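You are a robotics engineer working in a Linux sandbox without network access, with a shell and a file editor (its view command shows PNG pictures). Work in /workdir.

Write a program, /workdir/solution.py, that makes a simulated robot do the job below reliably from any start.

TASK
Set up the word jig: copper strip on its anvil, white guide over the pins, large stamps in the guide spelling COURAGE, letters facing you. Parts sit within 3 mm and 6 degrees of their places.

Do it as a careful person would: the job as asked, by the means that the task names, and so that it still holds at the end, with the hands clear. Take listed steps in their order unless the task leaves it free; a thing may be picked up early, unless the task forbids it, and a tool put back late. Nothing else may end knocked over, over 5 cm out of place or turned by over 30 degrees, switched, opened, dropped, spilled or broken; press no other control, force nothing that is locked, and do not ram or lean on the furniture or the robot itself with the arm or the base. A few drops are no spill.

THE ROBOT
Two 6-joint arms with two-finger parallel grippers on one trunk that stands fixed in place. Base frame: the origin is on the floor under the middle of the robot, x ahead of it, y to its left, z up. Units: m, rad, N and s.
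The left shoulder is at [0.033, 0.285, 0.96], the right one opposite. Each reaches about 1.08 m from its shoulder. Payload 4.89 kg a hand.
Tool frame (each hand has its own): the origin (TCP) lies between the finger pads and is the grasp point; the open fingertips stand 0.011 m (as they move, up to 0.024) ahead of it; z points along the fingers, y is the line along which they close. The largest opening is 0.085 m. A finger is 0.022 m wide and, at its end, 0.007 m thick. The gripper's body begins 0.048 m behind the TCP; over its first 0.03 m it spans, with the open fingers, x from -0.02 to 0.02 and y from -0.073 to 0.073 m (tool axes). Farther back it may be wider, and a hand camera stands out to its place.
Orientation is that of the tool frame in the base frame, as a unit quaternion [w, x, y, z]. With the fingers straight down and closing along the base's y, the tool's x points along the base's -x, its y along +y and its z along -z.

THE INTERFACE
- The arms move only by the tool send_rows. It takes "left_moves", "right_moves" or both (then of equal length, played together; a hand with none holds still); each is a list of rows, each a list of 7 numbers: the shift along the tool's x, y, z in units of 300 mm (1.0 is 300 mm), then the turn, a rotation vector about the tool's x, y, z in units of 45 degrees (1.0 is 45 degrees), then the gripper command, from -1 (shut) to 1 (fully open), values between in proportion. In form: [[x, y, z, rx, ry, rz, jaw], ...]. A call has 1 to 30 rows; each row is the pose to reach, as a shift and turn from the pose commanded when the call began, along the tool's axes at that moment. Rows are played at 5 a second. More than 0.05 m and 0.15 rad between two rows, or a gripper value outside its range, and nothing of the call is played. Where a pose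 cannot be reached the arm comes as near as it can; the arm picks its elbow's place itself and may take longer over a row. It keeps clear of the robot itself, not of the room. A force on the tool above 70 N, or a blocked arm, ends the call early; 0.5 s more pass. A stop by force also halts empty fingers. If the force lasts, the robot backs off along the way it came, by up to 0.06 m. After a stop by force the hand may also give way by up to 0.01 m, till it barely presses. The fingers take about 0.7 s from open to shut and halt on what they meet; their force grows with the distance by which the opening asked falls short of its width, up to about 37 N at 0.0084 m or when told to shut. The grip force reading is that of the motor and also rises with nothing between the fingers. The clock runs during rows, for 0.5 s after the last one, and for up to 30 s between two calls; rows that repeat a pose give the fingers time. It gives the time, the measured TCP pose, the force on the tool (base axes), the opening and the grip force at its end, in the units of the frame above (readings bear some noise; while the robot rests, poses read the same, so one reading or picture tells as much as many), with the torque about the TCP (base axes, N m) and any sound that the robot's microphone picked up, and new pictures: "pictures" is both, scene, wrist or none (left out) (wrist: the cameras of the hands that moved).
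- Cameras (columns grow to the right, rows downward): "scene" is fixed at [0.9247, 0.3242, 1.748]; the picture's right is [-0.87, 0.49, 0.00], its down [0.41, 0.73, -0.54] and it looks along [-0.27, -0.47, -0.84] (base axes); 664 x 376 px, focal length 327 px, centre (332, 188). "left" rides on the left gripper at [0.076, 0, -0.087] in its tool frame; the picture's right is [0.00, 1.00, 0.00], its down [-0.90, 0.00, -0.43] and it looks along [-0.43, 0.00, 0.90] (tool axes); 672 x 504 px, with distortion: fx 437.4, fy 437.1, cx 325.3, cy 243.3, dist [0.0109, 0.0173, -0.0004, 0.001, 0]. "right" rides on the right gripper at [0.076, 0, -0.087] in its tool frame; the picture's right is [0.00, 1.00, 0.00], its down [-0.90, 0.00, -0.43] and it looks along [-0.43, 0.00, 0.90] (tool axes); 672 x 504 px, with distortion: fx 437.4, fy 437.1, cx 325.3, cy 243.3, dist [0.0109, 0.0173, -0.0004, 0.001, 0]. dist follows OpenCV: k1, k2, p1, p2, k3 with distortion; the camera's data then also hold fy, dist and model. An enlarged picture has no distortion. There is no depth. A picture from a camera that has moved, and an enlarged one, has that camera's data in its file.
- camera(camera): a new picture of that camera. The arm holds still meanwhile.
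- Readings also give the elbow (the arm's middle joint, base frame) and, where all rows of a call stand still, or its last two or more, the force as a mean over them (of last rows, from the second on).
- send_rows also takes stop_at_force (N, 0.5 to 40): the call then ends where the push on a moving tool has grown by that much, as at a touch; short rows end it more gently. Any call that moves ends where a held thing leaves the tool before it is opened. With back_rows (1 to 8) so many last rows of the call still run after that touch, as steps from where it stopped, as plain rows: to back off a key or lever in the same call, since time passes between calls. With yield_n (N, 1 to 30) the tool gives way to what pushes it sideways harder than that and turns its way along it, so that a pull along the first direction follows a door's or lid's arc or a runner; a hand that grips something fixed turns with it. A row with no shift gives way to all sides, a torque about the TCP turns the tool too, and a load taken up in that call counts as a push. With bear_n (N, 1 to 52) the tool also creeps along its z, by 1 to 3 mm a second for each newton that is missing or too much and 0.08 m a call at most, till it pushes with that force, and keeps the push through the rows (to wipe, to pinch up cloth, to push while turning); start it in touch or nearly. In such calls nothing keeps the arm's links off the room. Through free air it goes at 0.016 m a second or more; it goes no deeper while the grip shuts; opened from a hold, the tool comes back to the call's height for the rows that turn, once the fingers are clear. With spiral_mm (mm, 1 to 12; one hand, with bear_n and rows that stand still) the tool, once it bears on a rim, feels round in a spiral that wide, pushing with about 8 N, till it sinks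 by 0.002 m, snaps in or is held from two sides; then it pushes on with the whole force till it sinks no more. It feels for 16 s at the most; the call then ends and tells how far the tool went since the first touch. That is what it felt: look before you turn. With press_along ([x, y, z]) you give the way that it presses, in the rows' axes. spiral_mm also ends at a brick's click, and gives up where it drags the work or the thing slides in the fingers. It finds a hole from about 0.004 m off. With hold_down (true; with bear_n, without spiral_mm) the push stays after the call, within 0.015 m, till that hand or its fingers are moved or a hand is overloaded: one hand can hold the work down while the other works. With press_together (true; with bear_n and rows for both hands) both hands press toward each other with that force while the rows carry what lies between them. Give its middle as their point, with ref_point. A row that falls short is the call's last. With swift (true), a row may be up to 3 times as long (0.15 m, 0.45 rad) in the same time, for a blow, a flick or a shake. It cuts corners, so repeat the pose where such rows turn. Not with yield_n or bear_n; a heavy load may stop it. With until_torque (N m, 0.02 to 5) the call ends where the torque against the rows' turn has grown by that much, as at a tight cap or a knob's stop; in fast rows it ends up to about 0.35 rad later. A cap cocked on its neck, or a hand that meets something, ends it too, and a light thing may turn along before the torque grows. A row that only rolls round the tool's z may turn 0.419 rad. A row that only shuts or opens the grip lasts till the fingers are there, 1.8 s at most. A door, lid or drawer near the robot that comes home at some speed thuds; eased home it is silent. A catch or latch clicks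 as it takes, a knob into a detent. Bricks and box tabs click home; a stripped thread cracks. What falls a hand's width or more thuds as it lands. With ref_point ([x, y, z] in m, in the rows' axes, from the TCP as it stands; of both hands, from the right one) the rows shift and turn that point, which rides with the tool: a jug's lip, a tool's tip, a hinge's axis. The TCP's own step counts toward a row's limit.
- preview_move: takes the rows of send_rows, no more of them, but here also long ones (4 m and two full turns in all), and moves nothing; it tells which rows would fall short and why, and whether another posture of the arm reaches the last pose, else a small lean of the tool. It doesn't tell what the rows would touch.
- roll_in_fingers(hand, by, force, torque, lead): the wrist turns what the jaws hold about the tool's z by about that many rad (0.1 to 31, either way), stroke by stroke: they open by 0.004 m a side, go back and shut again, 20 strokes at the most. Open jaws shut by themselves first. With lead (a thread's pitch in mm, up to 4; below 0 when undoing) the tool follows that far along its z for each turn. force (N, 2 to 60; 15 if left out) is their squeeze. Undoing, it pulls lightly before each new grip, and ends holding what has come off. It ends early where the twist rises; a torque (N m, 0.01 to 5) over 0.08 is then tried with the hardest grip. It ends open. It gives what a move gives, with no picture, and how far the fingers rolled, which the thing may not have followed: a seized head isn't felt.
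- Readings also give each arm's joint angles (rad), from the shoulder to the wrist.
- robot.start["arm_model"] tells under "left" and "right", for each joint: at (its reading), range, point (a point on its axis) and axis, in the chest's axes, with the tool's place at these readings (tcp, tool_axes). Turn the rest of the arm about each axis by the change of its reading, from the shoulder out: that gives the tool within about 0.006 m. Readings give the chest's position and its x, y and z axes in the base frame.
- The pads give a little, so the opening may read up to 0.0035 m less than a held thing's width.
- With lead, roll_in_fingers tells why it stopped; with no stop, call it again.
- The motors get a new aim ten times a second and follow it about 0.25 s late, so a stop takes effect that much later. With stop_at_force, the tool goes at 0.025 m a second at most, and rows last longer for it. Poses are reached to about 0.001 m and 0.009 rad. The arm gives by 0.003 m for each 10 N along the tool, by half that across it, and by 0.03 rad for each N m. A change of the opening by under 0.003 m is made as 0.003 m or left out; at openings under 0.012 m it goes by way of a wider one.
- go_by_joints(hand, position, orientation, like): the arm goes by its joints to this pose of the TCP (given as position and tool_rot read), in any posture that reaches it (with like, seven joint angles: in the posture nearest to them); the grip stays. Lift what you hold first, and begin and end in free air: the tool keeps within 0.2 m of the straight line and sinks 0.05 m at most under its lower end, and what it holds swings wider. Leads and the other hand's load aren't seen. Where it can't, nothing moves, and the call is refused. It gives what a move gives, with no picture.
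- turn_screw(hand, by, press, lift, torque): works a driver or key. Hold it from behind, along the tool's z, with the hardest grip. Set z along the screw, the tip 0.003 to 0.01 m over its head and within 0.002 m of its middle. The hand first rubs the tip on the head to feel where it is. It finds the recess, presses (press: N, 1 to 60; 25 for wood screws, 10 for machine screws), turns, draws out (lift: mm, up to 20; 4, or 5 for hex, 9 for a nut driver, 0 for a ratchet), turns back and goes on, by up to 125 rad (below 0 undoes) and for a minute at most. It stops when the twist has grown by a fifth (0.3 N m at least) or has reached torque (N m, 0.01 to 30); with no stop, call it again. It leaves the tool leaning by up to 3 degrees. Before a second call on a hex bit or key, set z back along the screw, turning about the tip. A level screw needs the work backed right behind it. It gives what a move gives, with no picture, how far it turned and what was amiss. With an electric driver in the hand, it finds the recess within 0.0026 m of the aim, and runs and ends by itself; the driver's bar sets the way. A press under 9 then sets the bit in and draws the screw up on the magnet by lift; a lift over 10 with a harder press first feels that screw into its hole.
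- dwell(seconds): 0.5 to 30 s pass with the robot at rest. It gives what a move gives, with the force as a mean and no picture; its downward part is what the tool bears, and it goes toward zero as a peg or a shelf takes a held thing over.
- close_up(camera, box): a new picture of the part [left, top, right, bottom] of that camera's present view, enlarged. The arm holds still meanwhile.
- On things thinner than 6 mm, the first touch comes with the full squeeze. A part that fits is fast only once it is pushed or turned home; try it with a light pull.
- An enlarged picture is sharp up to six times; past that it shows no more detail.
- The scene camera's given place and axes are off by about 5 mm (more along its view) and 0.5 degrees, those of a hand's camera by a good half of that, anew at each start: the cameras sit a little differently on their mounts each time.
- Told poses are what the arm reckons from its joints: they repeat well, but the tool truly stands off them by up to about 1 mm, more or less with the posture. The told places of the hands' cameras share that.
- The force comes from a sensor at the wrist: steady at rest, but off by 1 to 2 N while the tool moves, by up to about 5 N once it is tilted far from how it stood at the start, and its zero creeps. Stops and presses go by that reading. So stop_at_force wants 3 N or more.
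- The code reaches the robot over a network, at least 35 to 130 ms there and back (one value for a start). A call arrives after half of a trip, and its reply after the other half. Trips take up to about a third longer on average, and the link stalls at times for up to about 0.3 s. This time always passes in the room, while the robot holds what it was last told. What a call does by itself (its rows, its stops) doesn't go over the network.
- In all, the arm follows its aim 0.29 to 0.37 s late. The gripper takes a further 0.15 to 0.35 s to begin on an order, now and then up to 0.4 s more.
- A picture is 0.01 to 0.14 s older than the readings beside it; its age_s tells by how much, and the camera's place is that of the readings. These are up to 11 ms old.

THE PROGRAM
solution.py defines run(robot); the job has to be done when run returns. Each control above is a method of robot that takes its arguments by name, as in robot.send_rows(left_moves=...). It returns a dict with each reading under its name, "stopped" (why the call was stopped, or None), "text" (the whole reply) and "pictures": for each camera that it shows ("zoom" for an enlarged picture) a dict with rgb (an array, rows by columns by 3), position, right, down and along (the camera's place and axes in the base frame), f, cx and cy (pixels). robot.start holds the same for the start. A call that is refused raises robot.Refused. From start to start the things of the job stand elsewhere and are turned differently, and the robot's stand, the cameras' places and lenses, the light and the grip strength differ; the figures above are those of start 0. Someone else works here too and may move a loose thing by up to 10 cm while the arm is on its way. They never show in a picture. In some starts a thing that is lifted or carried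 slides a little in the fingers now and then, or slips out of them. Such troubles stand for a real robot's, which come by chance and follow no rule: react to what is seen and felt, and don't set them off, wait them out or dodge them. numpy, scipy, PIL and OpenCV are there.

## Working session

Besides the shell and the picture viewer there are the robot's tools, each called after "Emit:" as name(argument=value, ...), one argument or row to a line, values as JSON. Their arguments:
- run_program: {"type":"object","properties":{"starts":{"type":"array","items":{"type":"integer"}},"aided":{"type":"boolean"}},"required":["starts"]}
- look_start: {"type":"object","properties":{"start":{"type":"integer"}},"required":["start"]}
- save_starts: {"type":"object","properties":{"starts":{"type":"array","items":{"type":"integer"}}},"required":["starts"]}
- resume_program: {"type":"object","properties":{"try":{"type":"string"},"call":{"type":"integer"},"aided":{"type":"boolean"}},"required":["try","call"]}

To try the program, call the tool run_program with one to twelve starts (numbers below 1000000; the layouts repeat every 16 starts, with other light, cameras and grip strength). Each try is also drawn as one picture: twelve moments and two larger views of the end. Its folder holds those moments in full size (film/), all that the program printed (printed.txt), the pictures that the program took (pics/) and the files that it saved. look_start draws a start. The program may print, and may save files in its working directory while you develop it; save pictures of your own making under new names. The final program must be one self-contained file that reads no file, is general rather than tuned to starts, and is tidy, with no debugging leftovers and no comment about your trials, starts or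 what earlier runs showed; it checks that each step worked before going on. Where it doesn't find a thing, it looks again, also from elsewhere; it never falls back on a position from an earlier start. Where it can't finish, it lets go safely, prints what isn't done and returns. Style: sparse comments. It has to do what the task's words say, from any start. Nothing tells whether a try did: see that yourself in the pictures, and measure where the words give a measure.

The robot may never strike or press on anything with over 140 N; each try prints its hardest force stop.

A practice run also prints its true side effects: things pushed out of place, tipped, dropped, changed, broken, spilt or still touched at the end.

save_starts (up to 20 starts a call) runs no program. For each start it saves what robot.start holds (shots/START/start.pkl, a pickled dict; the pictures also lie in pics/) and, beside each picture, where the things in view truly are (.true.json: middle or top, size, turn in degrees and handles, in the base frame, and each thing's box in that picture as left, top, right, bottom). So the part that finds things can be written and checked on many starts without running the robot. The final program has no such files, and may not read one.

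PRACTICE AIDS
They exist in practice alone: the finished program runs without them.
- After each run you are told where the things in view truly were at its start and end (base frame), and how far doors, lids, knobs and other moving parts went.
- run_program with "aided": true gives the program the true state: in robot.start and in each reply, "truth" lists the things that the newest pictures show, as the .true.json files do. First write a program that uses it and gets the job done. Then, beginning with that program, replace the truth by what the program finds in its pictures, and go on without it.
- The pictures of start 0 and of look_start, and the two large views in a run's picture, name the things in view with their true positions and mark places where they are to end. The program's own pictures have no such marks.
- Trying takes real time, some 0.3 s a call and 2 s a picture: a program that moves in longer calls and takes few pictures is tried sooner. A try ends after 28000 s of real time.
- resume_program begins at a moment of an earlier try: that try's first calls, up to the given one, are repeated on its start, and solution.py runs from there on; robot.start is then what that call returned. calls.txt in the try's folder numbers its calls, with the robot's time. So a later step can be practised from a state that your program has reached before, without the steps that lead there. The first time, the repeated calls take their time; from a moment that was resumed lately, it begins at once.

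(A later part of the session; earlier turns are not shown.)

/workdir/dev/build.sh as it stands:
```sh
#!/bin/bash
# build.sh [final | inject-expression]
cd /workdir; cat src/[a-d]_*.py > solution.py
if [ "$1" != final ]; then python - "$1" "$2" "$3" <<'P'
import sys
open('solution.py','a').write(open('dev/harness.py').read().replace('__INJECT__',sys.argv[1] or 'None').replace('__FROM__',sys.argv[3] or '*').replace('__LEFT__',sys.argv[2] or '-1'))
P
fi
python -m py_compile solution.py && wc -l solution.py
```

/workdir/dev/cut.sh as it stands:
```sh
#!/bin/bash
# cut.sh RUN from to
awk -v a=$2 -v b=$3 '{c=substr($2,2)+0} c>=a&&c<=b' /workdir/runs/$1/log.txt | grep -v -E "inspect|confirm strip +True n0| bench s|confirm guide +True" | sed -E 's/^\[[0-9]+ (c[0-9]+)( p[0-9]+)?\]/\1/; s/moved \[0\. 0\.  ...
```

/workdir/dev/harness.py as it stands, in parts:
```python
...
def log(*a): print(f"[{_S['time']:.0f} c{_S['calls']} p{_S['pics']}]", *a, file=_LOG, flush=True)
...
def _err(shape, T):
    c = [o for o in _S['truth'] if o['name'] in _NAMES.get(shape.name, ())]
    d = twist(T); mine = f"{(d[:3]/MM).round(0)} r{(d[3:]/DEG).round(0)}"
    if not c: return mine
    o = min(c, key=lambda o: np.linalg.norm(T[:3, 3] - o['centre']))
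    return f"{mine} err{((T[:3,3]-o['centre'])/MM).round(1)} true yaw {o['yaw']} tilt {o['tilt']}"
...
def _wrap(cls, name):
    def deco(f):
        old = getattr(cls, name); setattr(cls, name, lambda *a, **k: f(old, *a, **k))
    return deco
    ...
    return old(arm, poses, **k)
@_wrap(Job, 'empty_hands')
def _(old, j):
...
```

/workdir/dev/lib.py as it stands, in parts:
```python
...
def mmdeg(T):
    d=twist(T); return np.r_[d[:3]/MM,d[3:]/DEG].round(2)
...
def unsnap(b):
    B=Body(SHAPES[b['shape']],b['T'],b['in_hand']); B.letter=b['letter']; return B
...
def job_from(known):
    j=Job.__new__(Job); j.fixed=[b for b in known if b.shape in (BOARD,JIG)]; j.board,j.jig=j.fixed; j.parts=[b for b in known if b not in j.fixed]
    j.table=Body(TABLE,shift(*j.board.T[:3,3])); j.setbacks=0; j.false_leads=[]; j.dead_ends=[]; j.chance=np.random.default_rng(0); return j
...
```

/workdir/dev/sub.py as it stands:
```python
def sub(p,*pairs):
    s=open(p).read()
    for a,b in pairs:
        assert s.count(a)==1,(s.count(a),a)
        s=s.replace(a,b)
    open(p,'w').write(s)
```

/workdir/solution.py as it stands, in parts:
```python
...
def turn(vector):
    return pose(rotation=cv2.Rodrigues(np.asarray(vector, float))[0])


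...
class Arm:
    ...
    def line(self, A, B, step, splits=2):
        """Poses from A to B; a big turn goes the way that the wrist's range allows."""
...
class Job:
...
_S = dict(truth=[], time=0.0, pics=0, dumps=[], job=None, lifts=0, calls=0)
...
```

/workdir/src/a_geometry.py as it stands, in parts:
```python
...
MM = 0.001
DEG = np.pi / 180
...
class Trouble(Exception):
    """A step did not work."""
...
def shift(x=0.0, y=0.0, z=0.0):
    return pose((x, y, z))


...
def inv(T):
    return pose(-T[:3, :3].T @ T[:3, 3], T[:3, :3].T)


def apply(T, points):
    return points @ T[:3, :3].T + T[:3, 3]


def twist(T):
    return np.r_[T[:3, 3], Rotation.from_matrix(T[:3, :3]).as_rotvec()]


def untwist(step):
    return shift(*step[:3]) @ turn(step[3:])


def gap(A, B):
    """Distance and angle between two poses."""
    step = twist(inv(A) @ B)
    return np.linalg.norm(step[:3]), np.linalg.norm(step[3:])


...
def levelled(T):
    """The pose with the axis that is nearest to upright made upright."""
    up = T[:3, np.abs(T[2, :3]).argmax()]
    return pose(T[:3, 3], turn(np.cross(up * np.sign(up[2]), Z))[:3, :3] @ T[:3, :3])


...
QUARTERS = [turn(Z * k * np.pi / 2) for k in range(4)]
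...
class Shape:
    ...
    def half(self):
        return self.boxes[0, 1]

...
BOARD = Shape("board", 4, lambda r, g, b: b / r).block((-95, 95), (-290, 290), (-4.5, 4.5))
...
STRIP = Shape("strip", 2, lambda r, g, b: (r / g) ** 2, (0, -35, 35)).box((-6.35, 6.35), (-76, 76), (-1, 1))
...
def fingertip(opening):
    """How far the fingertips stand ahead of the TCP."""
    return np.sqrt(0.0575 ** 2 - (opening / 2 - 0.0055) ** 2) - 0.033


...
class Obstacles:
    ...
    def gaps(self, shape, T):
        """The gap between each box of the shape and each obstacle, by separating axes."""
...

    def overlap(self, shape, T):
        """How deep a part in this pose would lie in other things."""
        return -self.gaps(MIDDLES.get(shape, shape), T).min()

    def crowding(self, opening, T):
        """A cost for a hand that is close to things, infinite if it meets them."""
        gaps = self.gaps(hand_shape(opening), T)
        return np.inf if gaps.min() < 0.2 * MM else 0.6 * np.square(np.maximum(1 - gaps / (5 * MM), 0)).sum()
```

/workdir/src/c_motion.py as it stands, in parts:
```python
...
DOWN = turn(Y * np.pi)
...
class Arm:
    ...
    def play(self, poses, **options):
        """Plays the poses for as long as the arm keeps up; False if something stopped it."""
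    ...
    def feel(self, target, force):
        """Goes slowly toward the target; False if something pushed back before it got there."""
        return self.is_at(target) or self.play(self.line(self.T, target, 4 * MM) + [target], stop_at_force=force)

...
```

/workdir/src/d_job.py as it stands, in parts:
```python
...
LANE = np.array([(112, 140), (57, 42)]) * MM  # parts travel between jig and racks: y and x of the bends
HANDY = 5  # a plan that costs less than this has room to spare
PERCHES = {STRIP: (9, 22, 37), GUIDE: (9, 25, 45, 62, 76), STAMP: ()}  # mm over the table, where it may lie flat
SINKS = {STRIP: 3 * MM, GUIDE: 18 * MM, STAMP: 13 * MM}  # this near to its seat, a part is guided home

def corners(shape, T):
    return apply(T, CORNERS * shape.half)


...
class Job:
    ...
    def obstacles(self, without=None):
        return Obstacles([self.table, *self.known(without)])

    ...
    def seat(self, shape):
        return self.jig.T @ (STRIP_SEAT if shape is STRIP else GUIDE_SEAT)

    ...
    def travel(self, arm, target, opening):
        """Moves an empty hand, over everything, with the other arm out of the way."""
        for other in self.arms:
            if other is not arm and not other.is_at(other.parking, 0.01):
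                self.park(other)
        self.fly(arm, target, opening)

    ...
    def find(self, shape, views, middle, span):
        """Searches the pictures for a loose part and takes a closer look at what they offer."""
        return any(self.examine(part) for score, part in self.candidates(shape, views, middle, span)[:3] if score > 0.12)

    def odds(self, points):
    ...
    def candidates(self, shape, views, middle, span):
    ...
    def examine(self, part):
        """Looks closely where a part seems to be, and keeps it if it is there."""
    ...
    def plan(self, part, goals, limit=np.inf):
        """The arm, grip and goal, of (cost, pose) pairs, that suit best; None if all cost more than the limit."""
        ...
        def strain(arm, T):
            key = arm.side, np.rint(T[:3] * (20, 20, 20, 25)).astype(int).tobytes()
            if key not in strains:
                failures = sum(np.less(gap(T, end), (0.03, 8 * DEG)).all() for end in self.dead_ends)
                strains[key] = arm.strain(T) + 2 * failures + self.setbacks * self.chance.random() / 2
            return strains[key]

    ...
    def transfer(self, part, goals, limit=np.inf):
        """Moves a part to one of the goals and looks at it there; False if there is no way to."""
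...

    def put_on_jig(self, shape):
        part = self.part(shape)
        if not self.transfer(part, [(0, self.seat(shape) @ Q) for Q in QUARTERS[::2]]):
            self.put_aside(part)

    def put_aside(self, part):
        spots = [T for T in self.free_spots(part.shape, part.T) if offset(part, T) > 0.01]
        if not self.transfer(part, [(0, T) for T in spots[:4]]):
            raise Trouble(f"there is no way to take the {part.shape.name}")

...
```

```bash
cd /workdir && cp -r src tmp/src_031 && python - <<'E'
exec(open('dev/sub.py').read())
sub('src/a_geometry.py',
("""    def overlap(self, shape, T):""","""    def contain(self, point):
        return (np.abs(self.axes @ (point - self.centres)[..., None])[..., 0] < self.halves).all(1).any()

    def overlap(self, shape, T):"""))
sub('src/d_job.py',
("""    def put_on_jig(self, shape):
        part = self.part(shape)
        if not self.transfer(part, [(0, self.seat(shape) @ Q) for Q in QUARTERS[::2]]):
            self.put_aside(part)
""","""    def slides(self, strip):
        \"\"\"Clear ways, as poses, to draw a flat strip till one end stands out over the edge of what it lies on.\"\"\"
        here, around = levelled(strip.T), self.obstacles(strip)
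        askew = (twist(inv(self.board.T) @ here)[5] + np.pi / 4) % (np.pi / 2) - np.pi / 4
        spins = -askew + np.array([askew, 0, np.copysign(np.pi / 2, askew)])
        for aside, spin, end in itertools.product(np.arange(-42, 43, 7) * MM, spins, (Y, -Y)):
            count = int(max(abs(aside) / (4 * MM), abs(spin) / (4 * DEG))) + 1
            way = [here @ untwist(k * np.r_[aside * X, spin * Z]) for k in np.linspace(0, 1, count + 1)]
            while around.contain(apply(way[-1], 24 * MM * end - 4 * MM * Z)):
                way.append(way[-1] @ shift(*4 * MM * end))
            behind = corners(STRIP, inv(self.board.T) @ way[-1])[:, 0].max() > BOARD.half[0]
            if len(way) < 90 and not behind and all(
                    around.gaps(STRIP, shift(z=6 * MM) @ T).min() > min(k - 1, 3) * MM for k, T in enumerate(way)):
                yield way

    def slide_out(self, strip):
        \"\"\"Draws a flat strip, with shut fingers on top of it, to where it can be gripped firmly, if that helps.\"\"\"
        here, around = strip.T, self.obstacles(strip)
        if here[2, 2] < 0.99 or self.plan(strip, [(0, here)], FIRM):
            return False
        touches = [shift(z=STRIP.half[2] + fingertip(0)) @ Q @ DOWN for Q in QUARTERS]
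        for way in sorted(self.slides(strip), key=len):
            strip.T = way[-1]
            firm, strip.T = self.plan(strip, [(0, way[-1])], FIRM), here
            costs = {(arm, k): max(arm.strain(T @ touch) + around.crowding(0, T @ touch) for T in way[::-3] + way[:1])
                     for arm in self.arms for k, touch in enumerate(touches) if firm}
            if min(costs.values(), default=np.inf) < HANDY:
                arm, k = min(costs, key=costs.get)
                self.site = way[len(way) // 2][:3, 3]
                self.travel(arm, shift(z=0.02) @ way[0] @ touches[k], 0)
                arm.feel(shift(z=-0.03) @ arm.T, 4)
                arm.play([shift(z=(arm.T - way[0] @ touches[k])[2, 3]) @ T @ touches[k] for T in way], bear_n=8)
                arm.feel(shift(z=0.03) @ arm.T, 20)
                strip.T = way[-1]
                self.parts.remove(strip)
                if not self.examine(strip) or gap(strip.T, here)[0] < gap(strip.T, way[-1])[0]:
                    raise Trouble("the strip didn't follow the fingers")
                return True
        return False

    def put_on_jig(self, shape):
        part = self.part(shape)
        if shape is STRIP and not self.setbacks > 4:
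            self.slide_out(part)
        if not self.transfer(part, [(0, self.seat(shape) @ Q) for Q in QUARTERS[::2]]):
            self.put_aside(part)
"""),
("""HANDY = 5  # a plan that costs less than this has room to spare
""","""HANDY = 5  # a plan that costs less than this has room to spare
FIRM = 8  # and below this, the strip is gripped by more than the pads' corners
"""))
E
cat > dev/t39.py <<'E'
exec(open('/workdir/dev/lib.py').read())
class R: start=pickle.load(open('/workdir/shots/0/start.pkl','rb'))
for name in sys.argv[1:]:
  for f in sorted(glob.glob(f'/workdir/runs/{name}/dumps.pkl')):
    D=pickle.load(open(f,'rb')); L=open(f[:-9]+'log.txt').read().split('\n')
    for l in L:
        if 'plan strip' in l and ('depth 2 ' in l or 'none' in l):
            c=int(l.split()[1][1:]); d=[x for x in D if x['calls']<=c][-1]
            j=job_from([unsnap(b) for b in d['known']]); j.arms=[Arm(R,s) for s in ('right','left')]
            st=j.part(STRIP); t=time.time(); ways=sorted(j.slides(st),key=len)
            here=st.T; out=[]
            for w in ways[:4]:
                st.T=w[-1]; ch=j.plan(st,[(0,w[-1])],FIRM); st.T=here
                out.append((len(w),mmdeg(inv(j.board.T)@w[-1])[[0,1,5]].round(), ch and round(ch[1].cost,1)))
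            print(f[14:25],c,mmdeg(inv(j.board.T)@here)[[0,1,2,5]].round(),len(ways),out,round(time.time()-t),flush=True)
E
python dev/t39.py '031_*' '021_*' '020_*' '017_*' 2>&1 | sed 's/array//g; s/\. */ /g; s/  */ /g'
```

```text
031_start89 100 [ 2 -143 6 0 ] 6 [(33, ([ 3 , -267 , 0 ]), 5 2), (33, ([ 2 , -267 , 0 ]), 5 2), (34, ([ 10 , -267 , 0 ]), 5 2), (34, ([ 9 , -267 , 0 ]), 5 2)] 2
031_start90 103 [ 2 -177 6 0 ] 6 [(25, ([ 2 , -269 , 0 ]), 5 2), (25, ([ 2 , -269 , 0 ]), 5 2), (26, ([ 9 , -269 , 0 ]), 5 2), (26, ([ 9 , -269 , 0 ]), 5 2)] 1
031_start90 103 [ 2 -177 6 0 ] 6 [(25, ([ 2 , -269 , 0 ]), 5 2), (25, ([ 2 , -269 , 0 ]), 5 2), (26, ([ 9 , -269 , 0 ]), 5 2), (26, ([ 9 , -269 , 0 ]), 5 2)] 1
031_start92 98 [ -14 -208 6 3 ] 11 [(17, ([ -11 , -268 , 3 ]), 5 2), (17, ([ -14 , -268 , 0 ]), 5 2), (18, ([ -4 , -268 , 3 ]), 5 2), (18, ([ -7 , -268 , 0 ]), 5 2)] 1
031_start92 139 [ 23 -130 5 -81 ] 2 [(28, ([ -74 , -123 , -90 ]), 5 2), (28, ([ -73 , -130 , -90 ]), 5 2)] 0
031_start92 139 [ 23 -130 5 -81 ] 2 [(28, ([ -74 , -123 , -90 ]), 5 2), (28, ([ -73 , -130 , -90 ]), 5 2)] 0
031_start92 157 [ 23 -131 5 -81 ] 3 [(27, ([ -73 , -138 , -81 ]), 5 4), (28, ([ -74 , -124 , -90 ]), 5 2), (28, ([ -73 , -131 , -90 ]), 5 2)] 0
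031_start92 157 [ 23 -131 5 -81 ] 3 [(27, ([ -73 , -138 , -81 ]), 5 4), (28, ([ -74 , -124 , -90 ]), 5 2), (28, ([ -73 , -131 , -90 ]), 5 2)] 0
031_start92 175 [ 23 -131 5 -81 ] 3 [(27, ([ -73 , -138 , -81 ]), 5 4), (28, ([ -74 , -124 , -90 ]), 5 2), (28, ([ -73 , -131 , -90 ]), 5 2)] 0
031_start92 175 [ 23 -131 5 -81 ] 3 [(27, ([ -73 , -138 , -81 ]), 5 4), (28, ([ -74 , -124 , -90 ]), 5 2), (28, ([ -73 , -131 , -90 ]), 5 2)] 0
031_start93 103 [ 17 -70 6 -0 ] 10 [(51, ([ 16 , -266 , -0 ]), 5 4), (51, ([ 17 , -266 , 0 ]), 5 4), (52, ([ 9 , -266 , -0 ]), 5 4), (52, ([ 10 , -266 , 0 ]), 5 4)] 2
031_start94 92 [ 18 -38 6 -0 ] 12 [(60, ([ 18 , -270 , -0 ]), 5 2), (60, ([ 18 , -270 , 0 ]), 5 2), (61, ([ 11 , -270 , -0 ]), 5 2), (61, ([ 11 , -270 , 0 ]), 5 2)] 1
021_start51 106 [-19 -0 23 0 ] 28 [(5, ([-5 , -0 , 0 ]), None), (5, ([-5 , -0 , 0 ]), None), (5, ([-5 , -0 , 0 ]), None), (5, ([-5 , -0 , 0 ]), None)] 3
021_start51 106 [-19 -0 23 0 ] 28 [(5, ([-5 , -0 , 0 ]), None), (5, ([-5 , -0 , 0 ]), None), (5, ([-5 , -0 , 0 ]), None), (5, ([-5 , -0 , 0 ]), None)] 3
021_start51 119 [-18 -0 22 -0 ] 28 [(5, ([-4 , -0 , -0 ]), None), (5, ([-4 , -0 , -0 ]), None), (5, ([-4 , -0 , -0 ]), None), (5, ([-4 , -0 , -0 ]), None)] 3
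021_start51 119 [-18 -0 22 -0 ] 28 [(5, ([-4 , -0 , -0 ]), None), (5, ([-4 , -0 , -0 ]), None), (5, ([-4 , -0 , -0 ]), None), (5, ([-4 , -0 , -0 ]), None)] 3
021_start51 133 [-18 -0 22 -0 ] 28 [(5, ([-4 , -0 , -0 ]), None), (5, ([-4 , -0 , -0 ]), None), (5, ([-4 , -0 , -0 ]), None), (5, ([-4 , -0 , -0 ]), None)] 3
021_start51 133 [-18 -0 22 -0 ] 28 [(5, ([-4 , -0 , -0 ]), None), (5, ([-4 , -0 , -0 ]), None), (5, ([-4 , -0 , -0 ]), None), (5, ([-4 , -0 , -0 ]), None)] 3
021_start52 100 [ 3 -154 6 0 ] 6 [(30, ([ 4 , -266 , 0 ]), 5 4), (30, ([ 3 , -266 , 0 ]), 5 4), (32, ([ 11 , -270 , 0 ]), 5 2), (32, ([ 10 , -270 , 0 ]), 5 2)] 2
021_start53 105 [ 2 -175 6 -0 ] 6 [(25, ([ 2 , -267 , -0 ]), 5 2), (25, ([ 2 , -267 , -0 ]), 5 2), (26, ([ 9 , -267 , -0 ]), 5 2), (26, ([ 9 , -267 , -0 ]), 5 2)] 1
021_start53 105 [ 2 -175 6 -0 ] 6 [(25, ([ 2 , -267 , -0 ]), 5 2), (25, ([ 2 , -267 , -0 ]), 5 2), (26, ([ 9 , -267 , -0 ]), 5 2), (26, ([ 9 , -267 , -0 ]), 5 2)] 1
021_start54 103 [ 17 -59 7 -0 ] 12 [(54, ([ 16 , -267 , -0 ]), 5 4), (54, ([ 17 , -267 , -0 ]), 5 4), (55, ([ 9 , -267 , -0 ]), 5 4), (55, ([ 10 , -267 , -0 ]), 5 4)] 2
021_start56 103 [ 0 -142 6 0 ] 7 [(34, ([ 1 , -270 , 0 ]), 5 2), (34, ([ 0 , -270 , 0 ]), 5 2), (35, ([ 8 , -270 , 0 ]), 5 2), (35, ([ 7 , -270 , 0 ]), 5 2)] 1
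021_start56 103 [ 0 -142 6 0 ] 7 [(34, ([ 1 , -270 , 0 ]), 5 2), (34, ([ 0 , -270 , 0 ]), 5 2), (35, ([ 8 , -270 , 0 ]), 5 2), (35, ([ 7 , -270 , 0 ]), 5 2)] 1
021_start56 124 [ 1 -142 6 0 ] 6 [(33, ([ 2 , -266 , 0 ]), 5 4), (33, ([ 1 , -266 , 0 ]), 5 4), (34, ([ 9 , -266 , 0 ]), 5 4), (34, ([ 8 , -266 , 0 ]), 5 4)] 1
020_start46 57 [ 1 -190 6 -0 ] 12 [(21, ([ 0 , -266 , -0 ]), 5 4), (21, ([ 1 , -266 , -0 ]), 5 4), (22, ([ -7 , -266 , -0 ]), 5 4), (22, ([ -6 , -266 , -0 ]), 5 4)] 1
020_start46 57 [ 1 -190 6 -0 ] 12 [(21, ([ 0 , -266 , -0 ]), 5 4), (21, ([ 1 , -266 , -0 ]), 5 4), (22, ([ -7 , -266 , -0 ]), 5 4), (22, ([ -6 , -266 , -0 ]), 5 4)] 1
020_start46 99 [ -1 -189 6 -2 ] 12 [(22, ([ -3 , -269 , -2 ]), 5 2), (22, ([ -1 , -269 , -0 ]), 5 2), (23, ([ -10 , -269 , -2 ]), 5 2), (23, ([ -8 , -269 , -0 ]), 5 2)] 1
020_start46 99 [ -1 -189 6 -2 ] 12 [(22, ([ -3 , -269 , -2 ]), 5 2), (22, ([ -1 , -269 , -0 ]), 5 2), (23, ([ -10 , -269 , -2 ]), 5 2), (23, ([ -8 , -269 , -0 ]), 5 2)] 1
020_start46 131 [ -4 -188 5 -2 ] 11 [(22, ([ -7 , -268 , -2 ]), 5 2), (22, ([ -4 , -268 , -0 ]), 5 2), (23, ([ -14 , -268 , -2 ]), 5 2), (23, ([ -11 , -268 , -0 ]), 5 2)] 1
017_start45 102 [ 2 -171 6 0 ] 6 [(26, ([ 3 , -267 , 0 ]), 5 2), (26, ([ 2 , -267 , -0 ]), 5 2), (27, ([ 10 , -267 , 0 ]), 5 2), (27, ([ 9 , -267 , -0 ]), 5 2)] 2
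017_start45 145 [ 3 -133 6 0 ] 6 [(36, ([ 4 , -269 , 0 ]), 5 2), (36, ([ 3 , -269 , 0 ]), 5 2), (37, ([ 11 , -269 , 0 ]), 5 2), (37, ([ 10 , -269 , 0 ]), 5 2)] 2
017_start46 102 [ 1 -190 6 -0 ] 12 [(21, ([ 0 , -266 , -0 ]), 5 4), (21, ([ 1 , -266 , -0 ]), 5 4), (22, ([ -7 , -266 , -0 ]), 5 4), (22, ([ -6 , -266 , -0 ]), 5 4)] 1
017_start46 123 [ 1 -190 5 -1 ] 12 [(21, ([ 1 , -266 , -1 ]), 5 4), (21, ([ 1 , -266 , -0 ]), 5 4), (22, ([ -6 , -266 , -1 ]), 5 4), (22, ([ -6 , -266 , -0 ]), 5 4)] 1
017_start46 144 [ 1 -190 5 -1 ] 12 [(21, ([ 1 , -266 , -1 ]), 5 4), (21, ([ 1 , -266 , -0 ]), 5 4), (22, ([ -6 , -266 , -1 ]), 5 4), (22, ([ -6 , -266 , -0 ]), 5 4)] 1
017_start47 101 [ 1 -208 6 -0 ] 12 [(17, ([ 1 , -268 , -0 ]), 5 2), (17, ([ 1 , -268 , -0 ]), 5 2), (18, ([ -6 , -268 , -0 ]), 5 2), (18, ([ -6 , -268 , -0 ]), 5 2)] 1
017_start47 132 [ -1 -208 6 -1 ] 11 [(17, ([ -2 , -268 , -1 ]), 5 2), (17, ([ -1 , -268 , -0 ]), 5 2), (18, ([ -9 , -268 , -1 ]), 5 2), (18, ([ -8 , -268 , -0 ]), 5 2)] 1
017_start48 102 [ 2 -185 6 -0 ] 8 [(23, ([ 2 , -269 , -0 ]), 5 2), (23, ([ 2 , -269 , -0 ]), 5 2), (24, ([ -5 , -269 , -0 ]), 5 2), (24, ([ -5 , -269 , -0 ]), 5 2)] 2
017_start48 123 [ 2 -185 5 -0 ] 8 [(23, ([ 2 , -269 , -0 ]), 5 2), (23, ([ 2 , -269 , -0 ]), 5 2), (24, ([ -5 , -269 , -0 ]), 5 2), (24, ([ -5 , -269 , -0 ]), 5 2)] 2
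017_start48 141 [ 2 -185 5 -0 ] 8 [(23, ([ 2 , -269 , -0 ]), 5 2), (23, ([ 2 , -269 , -0 ]), 5 2), (24, ([ -5 , -269 , -0 ]), 5 2), (24, ([ -5 , -269 , -0 ]), 5 2)] 2
017_start50 102 [ 17 -94 7 -0 ] 6 [(45, ([ 17 , -266 , -0 ]), 5 4), (45, ([ 17 , -266 , 0 ]), 5 4), (46, ([ 10 , -266 , -0 ]), 5 4), (46, ([ 10 , -266 , 0 ]), 5 4)] 1
017_start50 139 [ 16 -95 6 1 ] 6 [(45, ([ 19 , -266 , 1 ]), 5 4), (45, ([ 16 , -267 , -0 ]), 5 4), (46, ([ 12 , -267 , 1 ]), 5 4), (46, ([ 9 , -267 , -0 ]), 5 4)] 1
```

```bash
cd /workdir && python - <<'E'
exec(open('dev/sub.py').read())
sub('src/d_job.py',
("""            if len(way) < 90 and not behind and all(
                    around.gaps(STRIP, shift(z=6 * MM) @ T).min() > min(k - 1, 3) * MM for k, T in enumerate(way)):
                yield way""","""            if len(way) < 90 and not behind and all(
                    around.contain(T[:3, 3] - 4 * MM * Z)
                    and around.gaps(STRIP, shift(z=6 * MM) @ T).min() > min(k - 1, 2) * MM for k, T in enumerate(way)):
                yield way"""))
sub('dev/harness.py',
("""@_wrap(Job, 'empty_hands')""","""@_wrap(Job, 'slide_out')
def _(old, j, strip):
    T = strip.T; t = _time.time(); r = old(j, strip)
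    if r: log('slid', (T[:3, 3] / MM).round(), _err(STRIP, strip.T))
    return r
@_wrap(Job, 'empty_hands')"""))
E
python dev/t39.py '021_start51' 2>&1 | sed 's/array//g; s/\. */ /g; s/  */ /g' | head -2; dev/build.sh None 8 '031_start92'
```

```text
021_start51 106 [-19 -0 23 0 ] 8 [(23, ([-19 , -84 , 0 ]), 5 4), (23, ([-19 , -84 , 0 ]), 5 4), (24, ([-19 , 88 , 0 ]), 5 4), (24, ([-19 , 88 , 0 ]), 5 4)] 1
021_start51 106 [-19 -0 23 0 ] 8 [(23, ([-19 , -84 , 0 ]), 5 4), (23, ([-19 , -84 , 0 ]), 5 4), (24, ([-19 , 88 , 0 ]), 5 4), (24, ([-19 , 88 , 0 ]), 5 4)] 1
1702 solution.py
```

Emit:
resume_program(
  try="031_start92",
  call=139,
  aided=true,
)

```text
start 92: the program ran to its end; ended at 543 s after 128 calls; force stops 0; side effects: none; picture: runs/032_start92/film.png
truly, at the start (base frame, m): copper strip middle [0.69, -0.158, 0.822], turned -90.0 degrees; stamp guide middle [0.795, 0.05, 0.821], turned -90.0 degrees; large letter stamp middle [0.78, 0.274, 0.846], turned -90.0 degrees; large letter stamp middle [0.78, -0.142, 0.846], turned -90.0 degrees; large letter stamp middle [0.78, -0.206, 0.846], turned -90.0 degrees; large letter stamp middle [0.78, -0.174, 0.846], turned -90.0 degrees; large letter stamp middle [0.78, 0.306, 0.846], turned -90.0 degrees; large letter stamp middle [0.78, 0.21, 0.846], turned -90.0 degrees; large letter stamp middle [0.78, 0.242, 0.846], turned -90.0 degrees; spare letter stamp middle [0.78, -0.11, 0.846], turned -90.0 degrees; word jig middle [0.695, 0.05, 0.842], turned -90.0 degrees; blue work board middle [0.735, 0.05, 0.815], turned -90.0 degrees
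truly, at the end (base frame, m): copper strip middle [0.753, -0.081, 0.81], turned -171.0 degrees; stamp guide middle [0.795, 0.05, 0.821], turned -90.0 degrees; large letter stamp middle [0.78, 0.274, 0.846], turned -90.0 degrees; large letter stamp middle [0.78, -0.142, 0.846], turned -90.0 degrees; large letter stamp middle [0.78, -0.206, 0.846], turned -90.0 degrees; large letter stamp middle [0.78, -0.174, 0.846], turned -90.0 degrees; large letter stamp middle [0.78, 0.306, 0.846], turned -90.0 degrees; large letter stamp middle [0.78, 0.21, 0.846], turned -90.0 degrees; large letter stamp middle [0.78, 0.242, 0.846], turned -90.0 degrees
truly, parts that move: silverware drawer slides from 0 (shut) to 330 (open) mm: 0 at the start, 0 to 0 on the way, 0 at the end; silver blank length turns from 0 (shut) to 75 (open) degrees: 0 at the start, 0 to 0 on the way, 0 at the end; tool drawer slides from 0 (shut) to 330 (open) mm: 0 at the start, 0 to 0 on the way, 0 at the end
Setback: the strip didn't follow the fingers.
Setback: the strip didn't follow the fingers.
Setback: the strip didn't follow the fingers.
Not in place: the strip, the guide, C, O, U, R, A, G, E.
```

```bash
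cd /workdir; W=220 dev/cut.sh 032_start92 0 200 | head -30; grep -E "STOPPED|TEXT" runs/032_start92/log.txt | cut -c1-300 | head; sed -n '1,400p' runs/032_start92/calls.txt | awk '$1>=155 && $1<=180' | tr '\n' ';'
```

```text
c2 resumed /workdir/runs/031_start92/ 139
c14 confirm strip True n607 s0.84>0.88 moved [-0.1 0.1 0.3 -0.4 1.5 -0 ] [758 -81 810] r[1 1 -81] err[0.2 -0.6 0 ] y -171.0 tilt 180
c23 plan strip none 0.4s
c23 plan strip right cost 5.4 open 31 depth 7 z [17 3 -98] cam [-97 -15 -17] tip [0 -38.7 -4.1] goal [662 -88 810] 0.1s
c26 felt 4 short by [0.1 0.2 10 ]
c38 examine strip False fit0.49 from [662 -88 810] to [704 -89 810] r[-1 -0 -81] err[-52.7 -8.7 -0.1] y -171.0 tilt 180 axis [99 15 -0]
c38 >>> Setback: the strip didn't follow the fingers.
c48 candidates strip 0.68@1 0.16@106 0.13@134 0.12@102
c57 examine strip True fit0.90 from [757 -81 810] to [757 -81 810] r[-0 -1 -81] err[0.4 -0.7 -0.1] y -171.0 tilt 180 axis [99 15 1]
c65 plan strip none 0.4s
c65 plan strip right cost 5.4 open 31 depth 7 z [17 3 -98] cam [-97 -15 -17] tip [0 -38.7 -4.1] goal [661 -88 810] 0.1s
c68 felt 4 short by [0.3 0.2 10.2]
c80 examine strip False fit0.43 from [661 -88 810] to [701 -78 806] r[-25 -29 -79] err[-52.9 3.3 -3.6] y -171.0 tilt 180 axis [99 15 -0]
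c80 >>> Setback: the strip didn't follow the fingers.
c92 candidates strip 0.68@0 0.43@27 0.27@27 0.24@69
c101 examine strip True fit0.91 from [754 -81 810] to [754 -81 810] r[0 -1 -81] err[0.1 0 -0.1] y -171.0 tilt 180 axis [99 15 1]
c109 plan strip none 0.4s
c109 plan strip left cost 5.2 open 31 depth 7 z [-17 -3 -98] cam [-97 -15 17] tip [-0 -38.7 -4.1] goal [662 -88 810] 0.2s
c112 felt 4 short by [-0.2 0.1 10.4]
c125 examine strip False fit0.51 from [662 -88 810] to [704 -89 810] r[-0 -0 -81] err[-49.5 -7.5 0.1] y -171.0 tilt 180 axis [99 15 -0]
c125 >>> Setback: the strip didn't follow the fingers.
c128 >>> Not in place: the strip, the guide, C, O, U, R, A, G, E.
c128 end 262s real, cpu 37
155 328.7 s send_rows;156 329.8 s send_rows;157 329.9 s close_up;158 330.0 s close_up;159 333.2 s send_rows;160 334.3 s send_rows;161 334.3 s close_up;162 334.5 s close_up;163 338.6 s send_rows;164 340.7 s send_rows;165 342.8 s send_rows;166 347.5 s send_rows;167 349.6 s send_rows;168 352.1 s send_rows;169 353.9 s send_rows;170 358.4 s send_rows;171 359.5 s send_rows;172 359.6 s close_up;173 359.7 s close_up;174 363.7 s send_rows;175 364.8 s send_rows;176 364.8 s close_up;177 364.9 s close_up;178 369.9 s send_rows;179 370.8 s send_rows;180 371.9 s send_rows;
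```

```bash
cd /workdir && dev/build.sh None 8 '031_start92' && cat >> solution.py <<'E'

def _exp(j):
    arm = j.arms[0]; strip = j.part(STRIP)
    def truth():
        j.robot.camera(camera='right'); o = [o for o in _S['truth'] if o['name'] == 'copper strip']
        return (np.array(o[0]['centre']), o[0]['yaw']) if o else None
    H = levelled(strip.T); d = H[:3, 1] * -np.sign(H[0, 1])
    def trial(name, opening, lean, force, along=0.0, Q=1, down=0):
        nonlocal H
        T = H @ shift(0, along * np.sign(H[0, 1]), STRIP.half[2] - down + 11 * MM * abs(np.sin(lean * DEG))) @ QUARTERS[Q] @ turn(Y * lean * DEG) @ shift(z=fingertip(opening)) @ DOWN
        log(name, 'crowd', j.obstacles(strip).crowding(opening, T), arm.strain(T))
        j.travel(arm, shift(z=0.02) @ T, opening); a = truth()
        arm.feel(shift(z=-0.03) @ arm.T, 4); z = (arm.T - T)[2, 3]
        opt = dict(bear_n=force)
        arm.play([arm.T] * 3, **opt)
        arm.play(arm.line(arm.T, shift(*d * 0.015) @ arm.T, 3 * MM), **opt)
        f = j.robot.dwell(seconds=0.5)['right_ft_force']
        arm.feel(shift(z=0.03) @ arm.T, 20); b = truth()
        print(name, 'touch', round(z / MM, 1), 'force', np.round(f, 1), 'moved', ((b[0] - a[0]) / MM).round(1), b[1] - a[1])
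        H = shift(*(b[0] - a[0]) * (1, 1, 0)) @ H
    for args in [('closed 20N', 0, 0, 20, -0.012), ('closed 3N', 0, 0, 3, -0.012), ('open6', 0.005, 0, 8, -0.012), ('lean12', 0, 12, 8, -0.012, 0), ('lean-12', 0, -12, 8, -0.012, 2),
                 ('end push', 0, 0, 3, 0.076 + 0.013, 1, 0.002), ('end push 2', 0, 0, 6, 0.076 + 0.009, 0, 0.002)]:
        try: trial(*args)
        except Exception as e: print(args[0], repr(e))
    raise _Enough
Job.step = _exp
E
```

```text
1702 solution.py
```

Emit:
resume_program(
  try="031_start92",
  call=139,
  aided=true,
)

```text
start 92: the program ran to its end; ended at 440 s after 93 calls; force stops 0; side effects: none; picture: runs/033_start92/film.png
truly, at the start (base frame, m): copper strip middle [0.69, -0.158, 0.822], turned -90.0 degrees; stamp guide middle [0.795, 0.05, 0.821], turned -90.0 degrees; large letter stamp middle [0.78, 0.274, 0.846], turned -90.0 degrees; large letter stamp middle [0.78, -0.142, 0.846], turned -90.0 degrees; large letter stamp middle [0.78, -0.206, 0.846], turned -90.0 degrees; large letter stamp middle [0.78, -0.174, 0.846], turned -90.0 degrees; large letter stamp middle [0.78, 0.306, 0.846], turned -90.0 degrees; large letter stamp middle [0.78, 0.21, 0.846], turned -90.0 degrees; large letter stamp middle [0.78, 0.242, 0.846], turned -90.0 degrees; spare letter stamp middle [0.78, -0.11, 0.846], turned -90.0 degrees; word jig middle [0.695, 0.05, 0.842], turned -90.0 degrees; blue work board middle [0.735, 0.05, 0.815], turned -90.0 degrees
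truly, at the end (base frame, m): copper strip middle [0.732, -0.082, 0.81], turned -174.0 degrees; stamp guide middle [0.778, 0.045, 0.821], turned -93.0 degrees; large letter stamp middle [0.775, 0.27, 0.846], turned -93.0 degrees; large letter stamp middle [0.754, -0.146, 0.846], turned -93.0 degrees; large letter stamp middle [0.75, -0.209, 0.846], turned -93.0 degrees; large letter stamp middle [0.752, -0.178, 0.846], turned -93.0 degrees; large letter stamp middle [0.776, 0.302, 0.846], turned -93.0 degrees; large letter stamp middle [0.771, 0.206, 0.846], turned -93.0 degrees; large letter stamp middle [0.773, 0.238, 0.846], turned -93.0 degrees; spare letter stamp middle [0.755, -0.113, 0.846], turned -93.0 degrees; blue work board middle [0.718, 0.048, 0.815], turned -93.0 degrees; notebook page middle [0.966, -0.018, 0.811], its own corners [[0.865, 0.057, 0.811], [0.862, -0.089, 0.811], [1.067, -0.093, 0.811], [1.069, 0.053, 0.811]], 100% lying open; spiral notebook middle [0.969, -0.015, 0.807], turned 89.0 degrees; word jig middle [0.678, 0.05, 0.842], turned -93.0 degrees; silverware drawer middle [0.805, 0.05, 0.674], slid to 0.0 (shut 0.0, open 0.33); blue masking tape roll middle [0.994, -0.292, 0.816], turned -90.0 degrees
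truly, parts that move: tool drawer slides from 0 (shut) to 330 (open) mm: 0 at the start, 0 to 0 on the way, 0 at the end; silverware drawer slides from 0 (shut) to 330 (open) mm: 0 at the start, 0 to 0 on the way, 0 at the end
closed 20N touch 0.1 force [ 8.8  1.9 18.5] moved [-1. -1.  0.] 0.0
closed 3N touch 0.0 force [3.1 0.8 3.7] moved [0. 0. 0.] 0.0
open6 touch 0.2 force [1.7 0.5 6.3] moved [-2.  0.  0.] 0.0
lean12 touch -1.2 force [ 3.8 -0.6  6.4] moved [-1.  1.  0.] 0.0
lean-12 touch -1.0 force [4.  0.  6.8] moved [0. 0. 0.] -1.0
end push touch -8.6 force [13.6  0.9  1.7] moved [-11.  -2.   0.] -1.0
end push 2 touch -3.8 force [14.   1.6  5.3] moved [-11.   0.   0.] -1.0
enough
```

```bash
cd /workdir && cp tmp/src_031/*.py src/ && python - <<'E'
s=open('dev/harness.py').read()
a=s.index("@_wrap(Job, 'slide_out')"); b=s.index("@_wrap(Job, 'empty_hands')")
open('dev/harness.py','w').write(s[:a]+s[b:])
E
dev/build.sh final; awk 'length>120{print FILENAME": "FNR": "length}' src/*.py; python -m pyflakes solution.py 2>&1 | head; python - <<'E'
import ast,re,collections
s=open('/workdir/solution.py').read(); t=ast.parse(s)
names=set()
for n in ast.walk(t):
    if isinstance(n,(ast.FunctionDef,ast.ClassDef)): names.add(n.name)
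    if isinstance(n,ast.Name) and isinstance(n.ctx,ast.Store): names.add(n.id)
    if isinstance(n,ast.Attribute) and isinstance(n.ctx,ast.Store): names.add(n.attr)
    if isinstance(n,ast.arg): names.add(n.arg)
print([n for n in names if len(re.findall(r'\b'+n+r'\b',s))<2])
E
grep -n "#" solution.py | grep -v "\.\.\." | cut -c1-170
```

```text
1469 solution.py
src/d_job.py: 280: 121
python3.13: No module named pyflakes
['run']
23:# ---------------------------------------------------------------- poses, as 4 x 4 matrices
75:# ---------------------------------------------------------------- shapes of the things, in mm
90:        self.rolls = rolls  # about its length, in degrees: first guesses at how it lies
91:        self.lying = lying  # the turn that lays it flat along y
92:        self.colour = colour  # of r, g and b: greater on the thing than around it
93:        self.samples = np.zeros((0, 4, 3))  # point, direction, normals of the two faces
94:        self.boxes = np.zeros((0, 2, 3))  # centre, half size
227:# ---------------------------------------------------------------- seeing
470:    volume = np.sqrt(np.maximum(total ** 2 - squares, 0) / (count * (count - 1) + 1))  # pairs of views must agree
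584:    cells = np.pad(np.float32([[".+#".index(cell) for cell in row] for row in rows]), 1)
647:# ---------------------------------------------------------------- moving
656:# In the part's frame: the tool's pose before (T) and after (holding) the squeeze, and its way in (approach).
678:    rolls = (0, 15, -15) if width == height else (0,)  # a square bar rolls flat against the pads
684:        touch = depth == height  # a sheet on a bare top is caught only by the pads' corners, set down beside it
828:# ---------------------------------------------------------------- the job
830:LANE = np.array([(112, 140), (57, 42)]) * MM  # parts travel between jig and racks: y and x of the bends
831:HANDY = 5  # a plan that costs less than this has room to spare
832:PERCHES = {STRIP: (9, 22, 37), GUIDE: (9, 25, 45, 62, 76), STAMP: ()}  # mm over the table, where it may lie flat
833:SINKS = {STRIP: 3 * MM, GUIDE: 18 * MM, STAMP: 13 * MM}  # this near to its seat, a part is guided home
857:    # ------------------------------------------------------------ what is known
923:    # ------------------------------------------------------------ getting about
966:    # ------------------------------------------------------------ looking
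1179:    # ------------------------------------------------------------ handling
```

```bash
cd /workdir && python - <<'E'
exec(open('dev/sub.py').read())
sub('src/d_job.py',
("""        return any(self.examine(part) for score, part in self.candidates(shape, views, middle, span)[:3] if score > 0.12)
""","""        offers = self.candidates(shape, views, middle, span)[:3]
        return any(self.examine(part) for score, part in offers if score > 0.12)
"""))
E
dev/build.sh final; cp solution.py tmp/solution_034.py
```

```text
1470 solution.py
```

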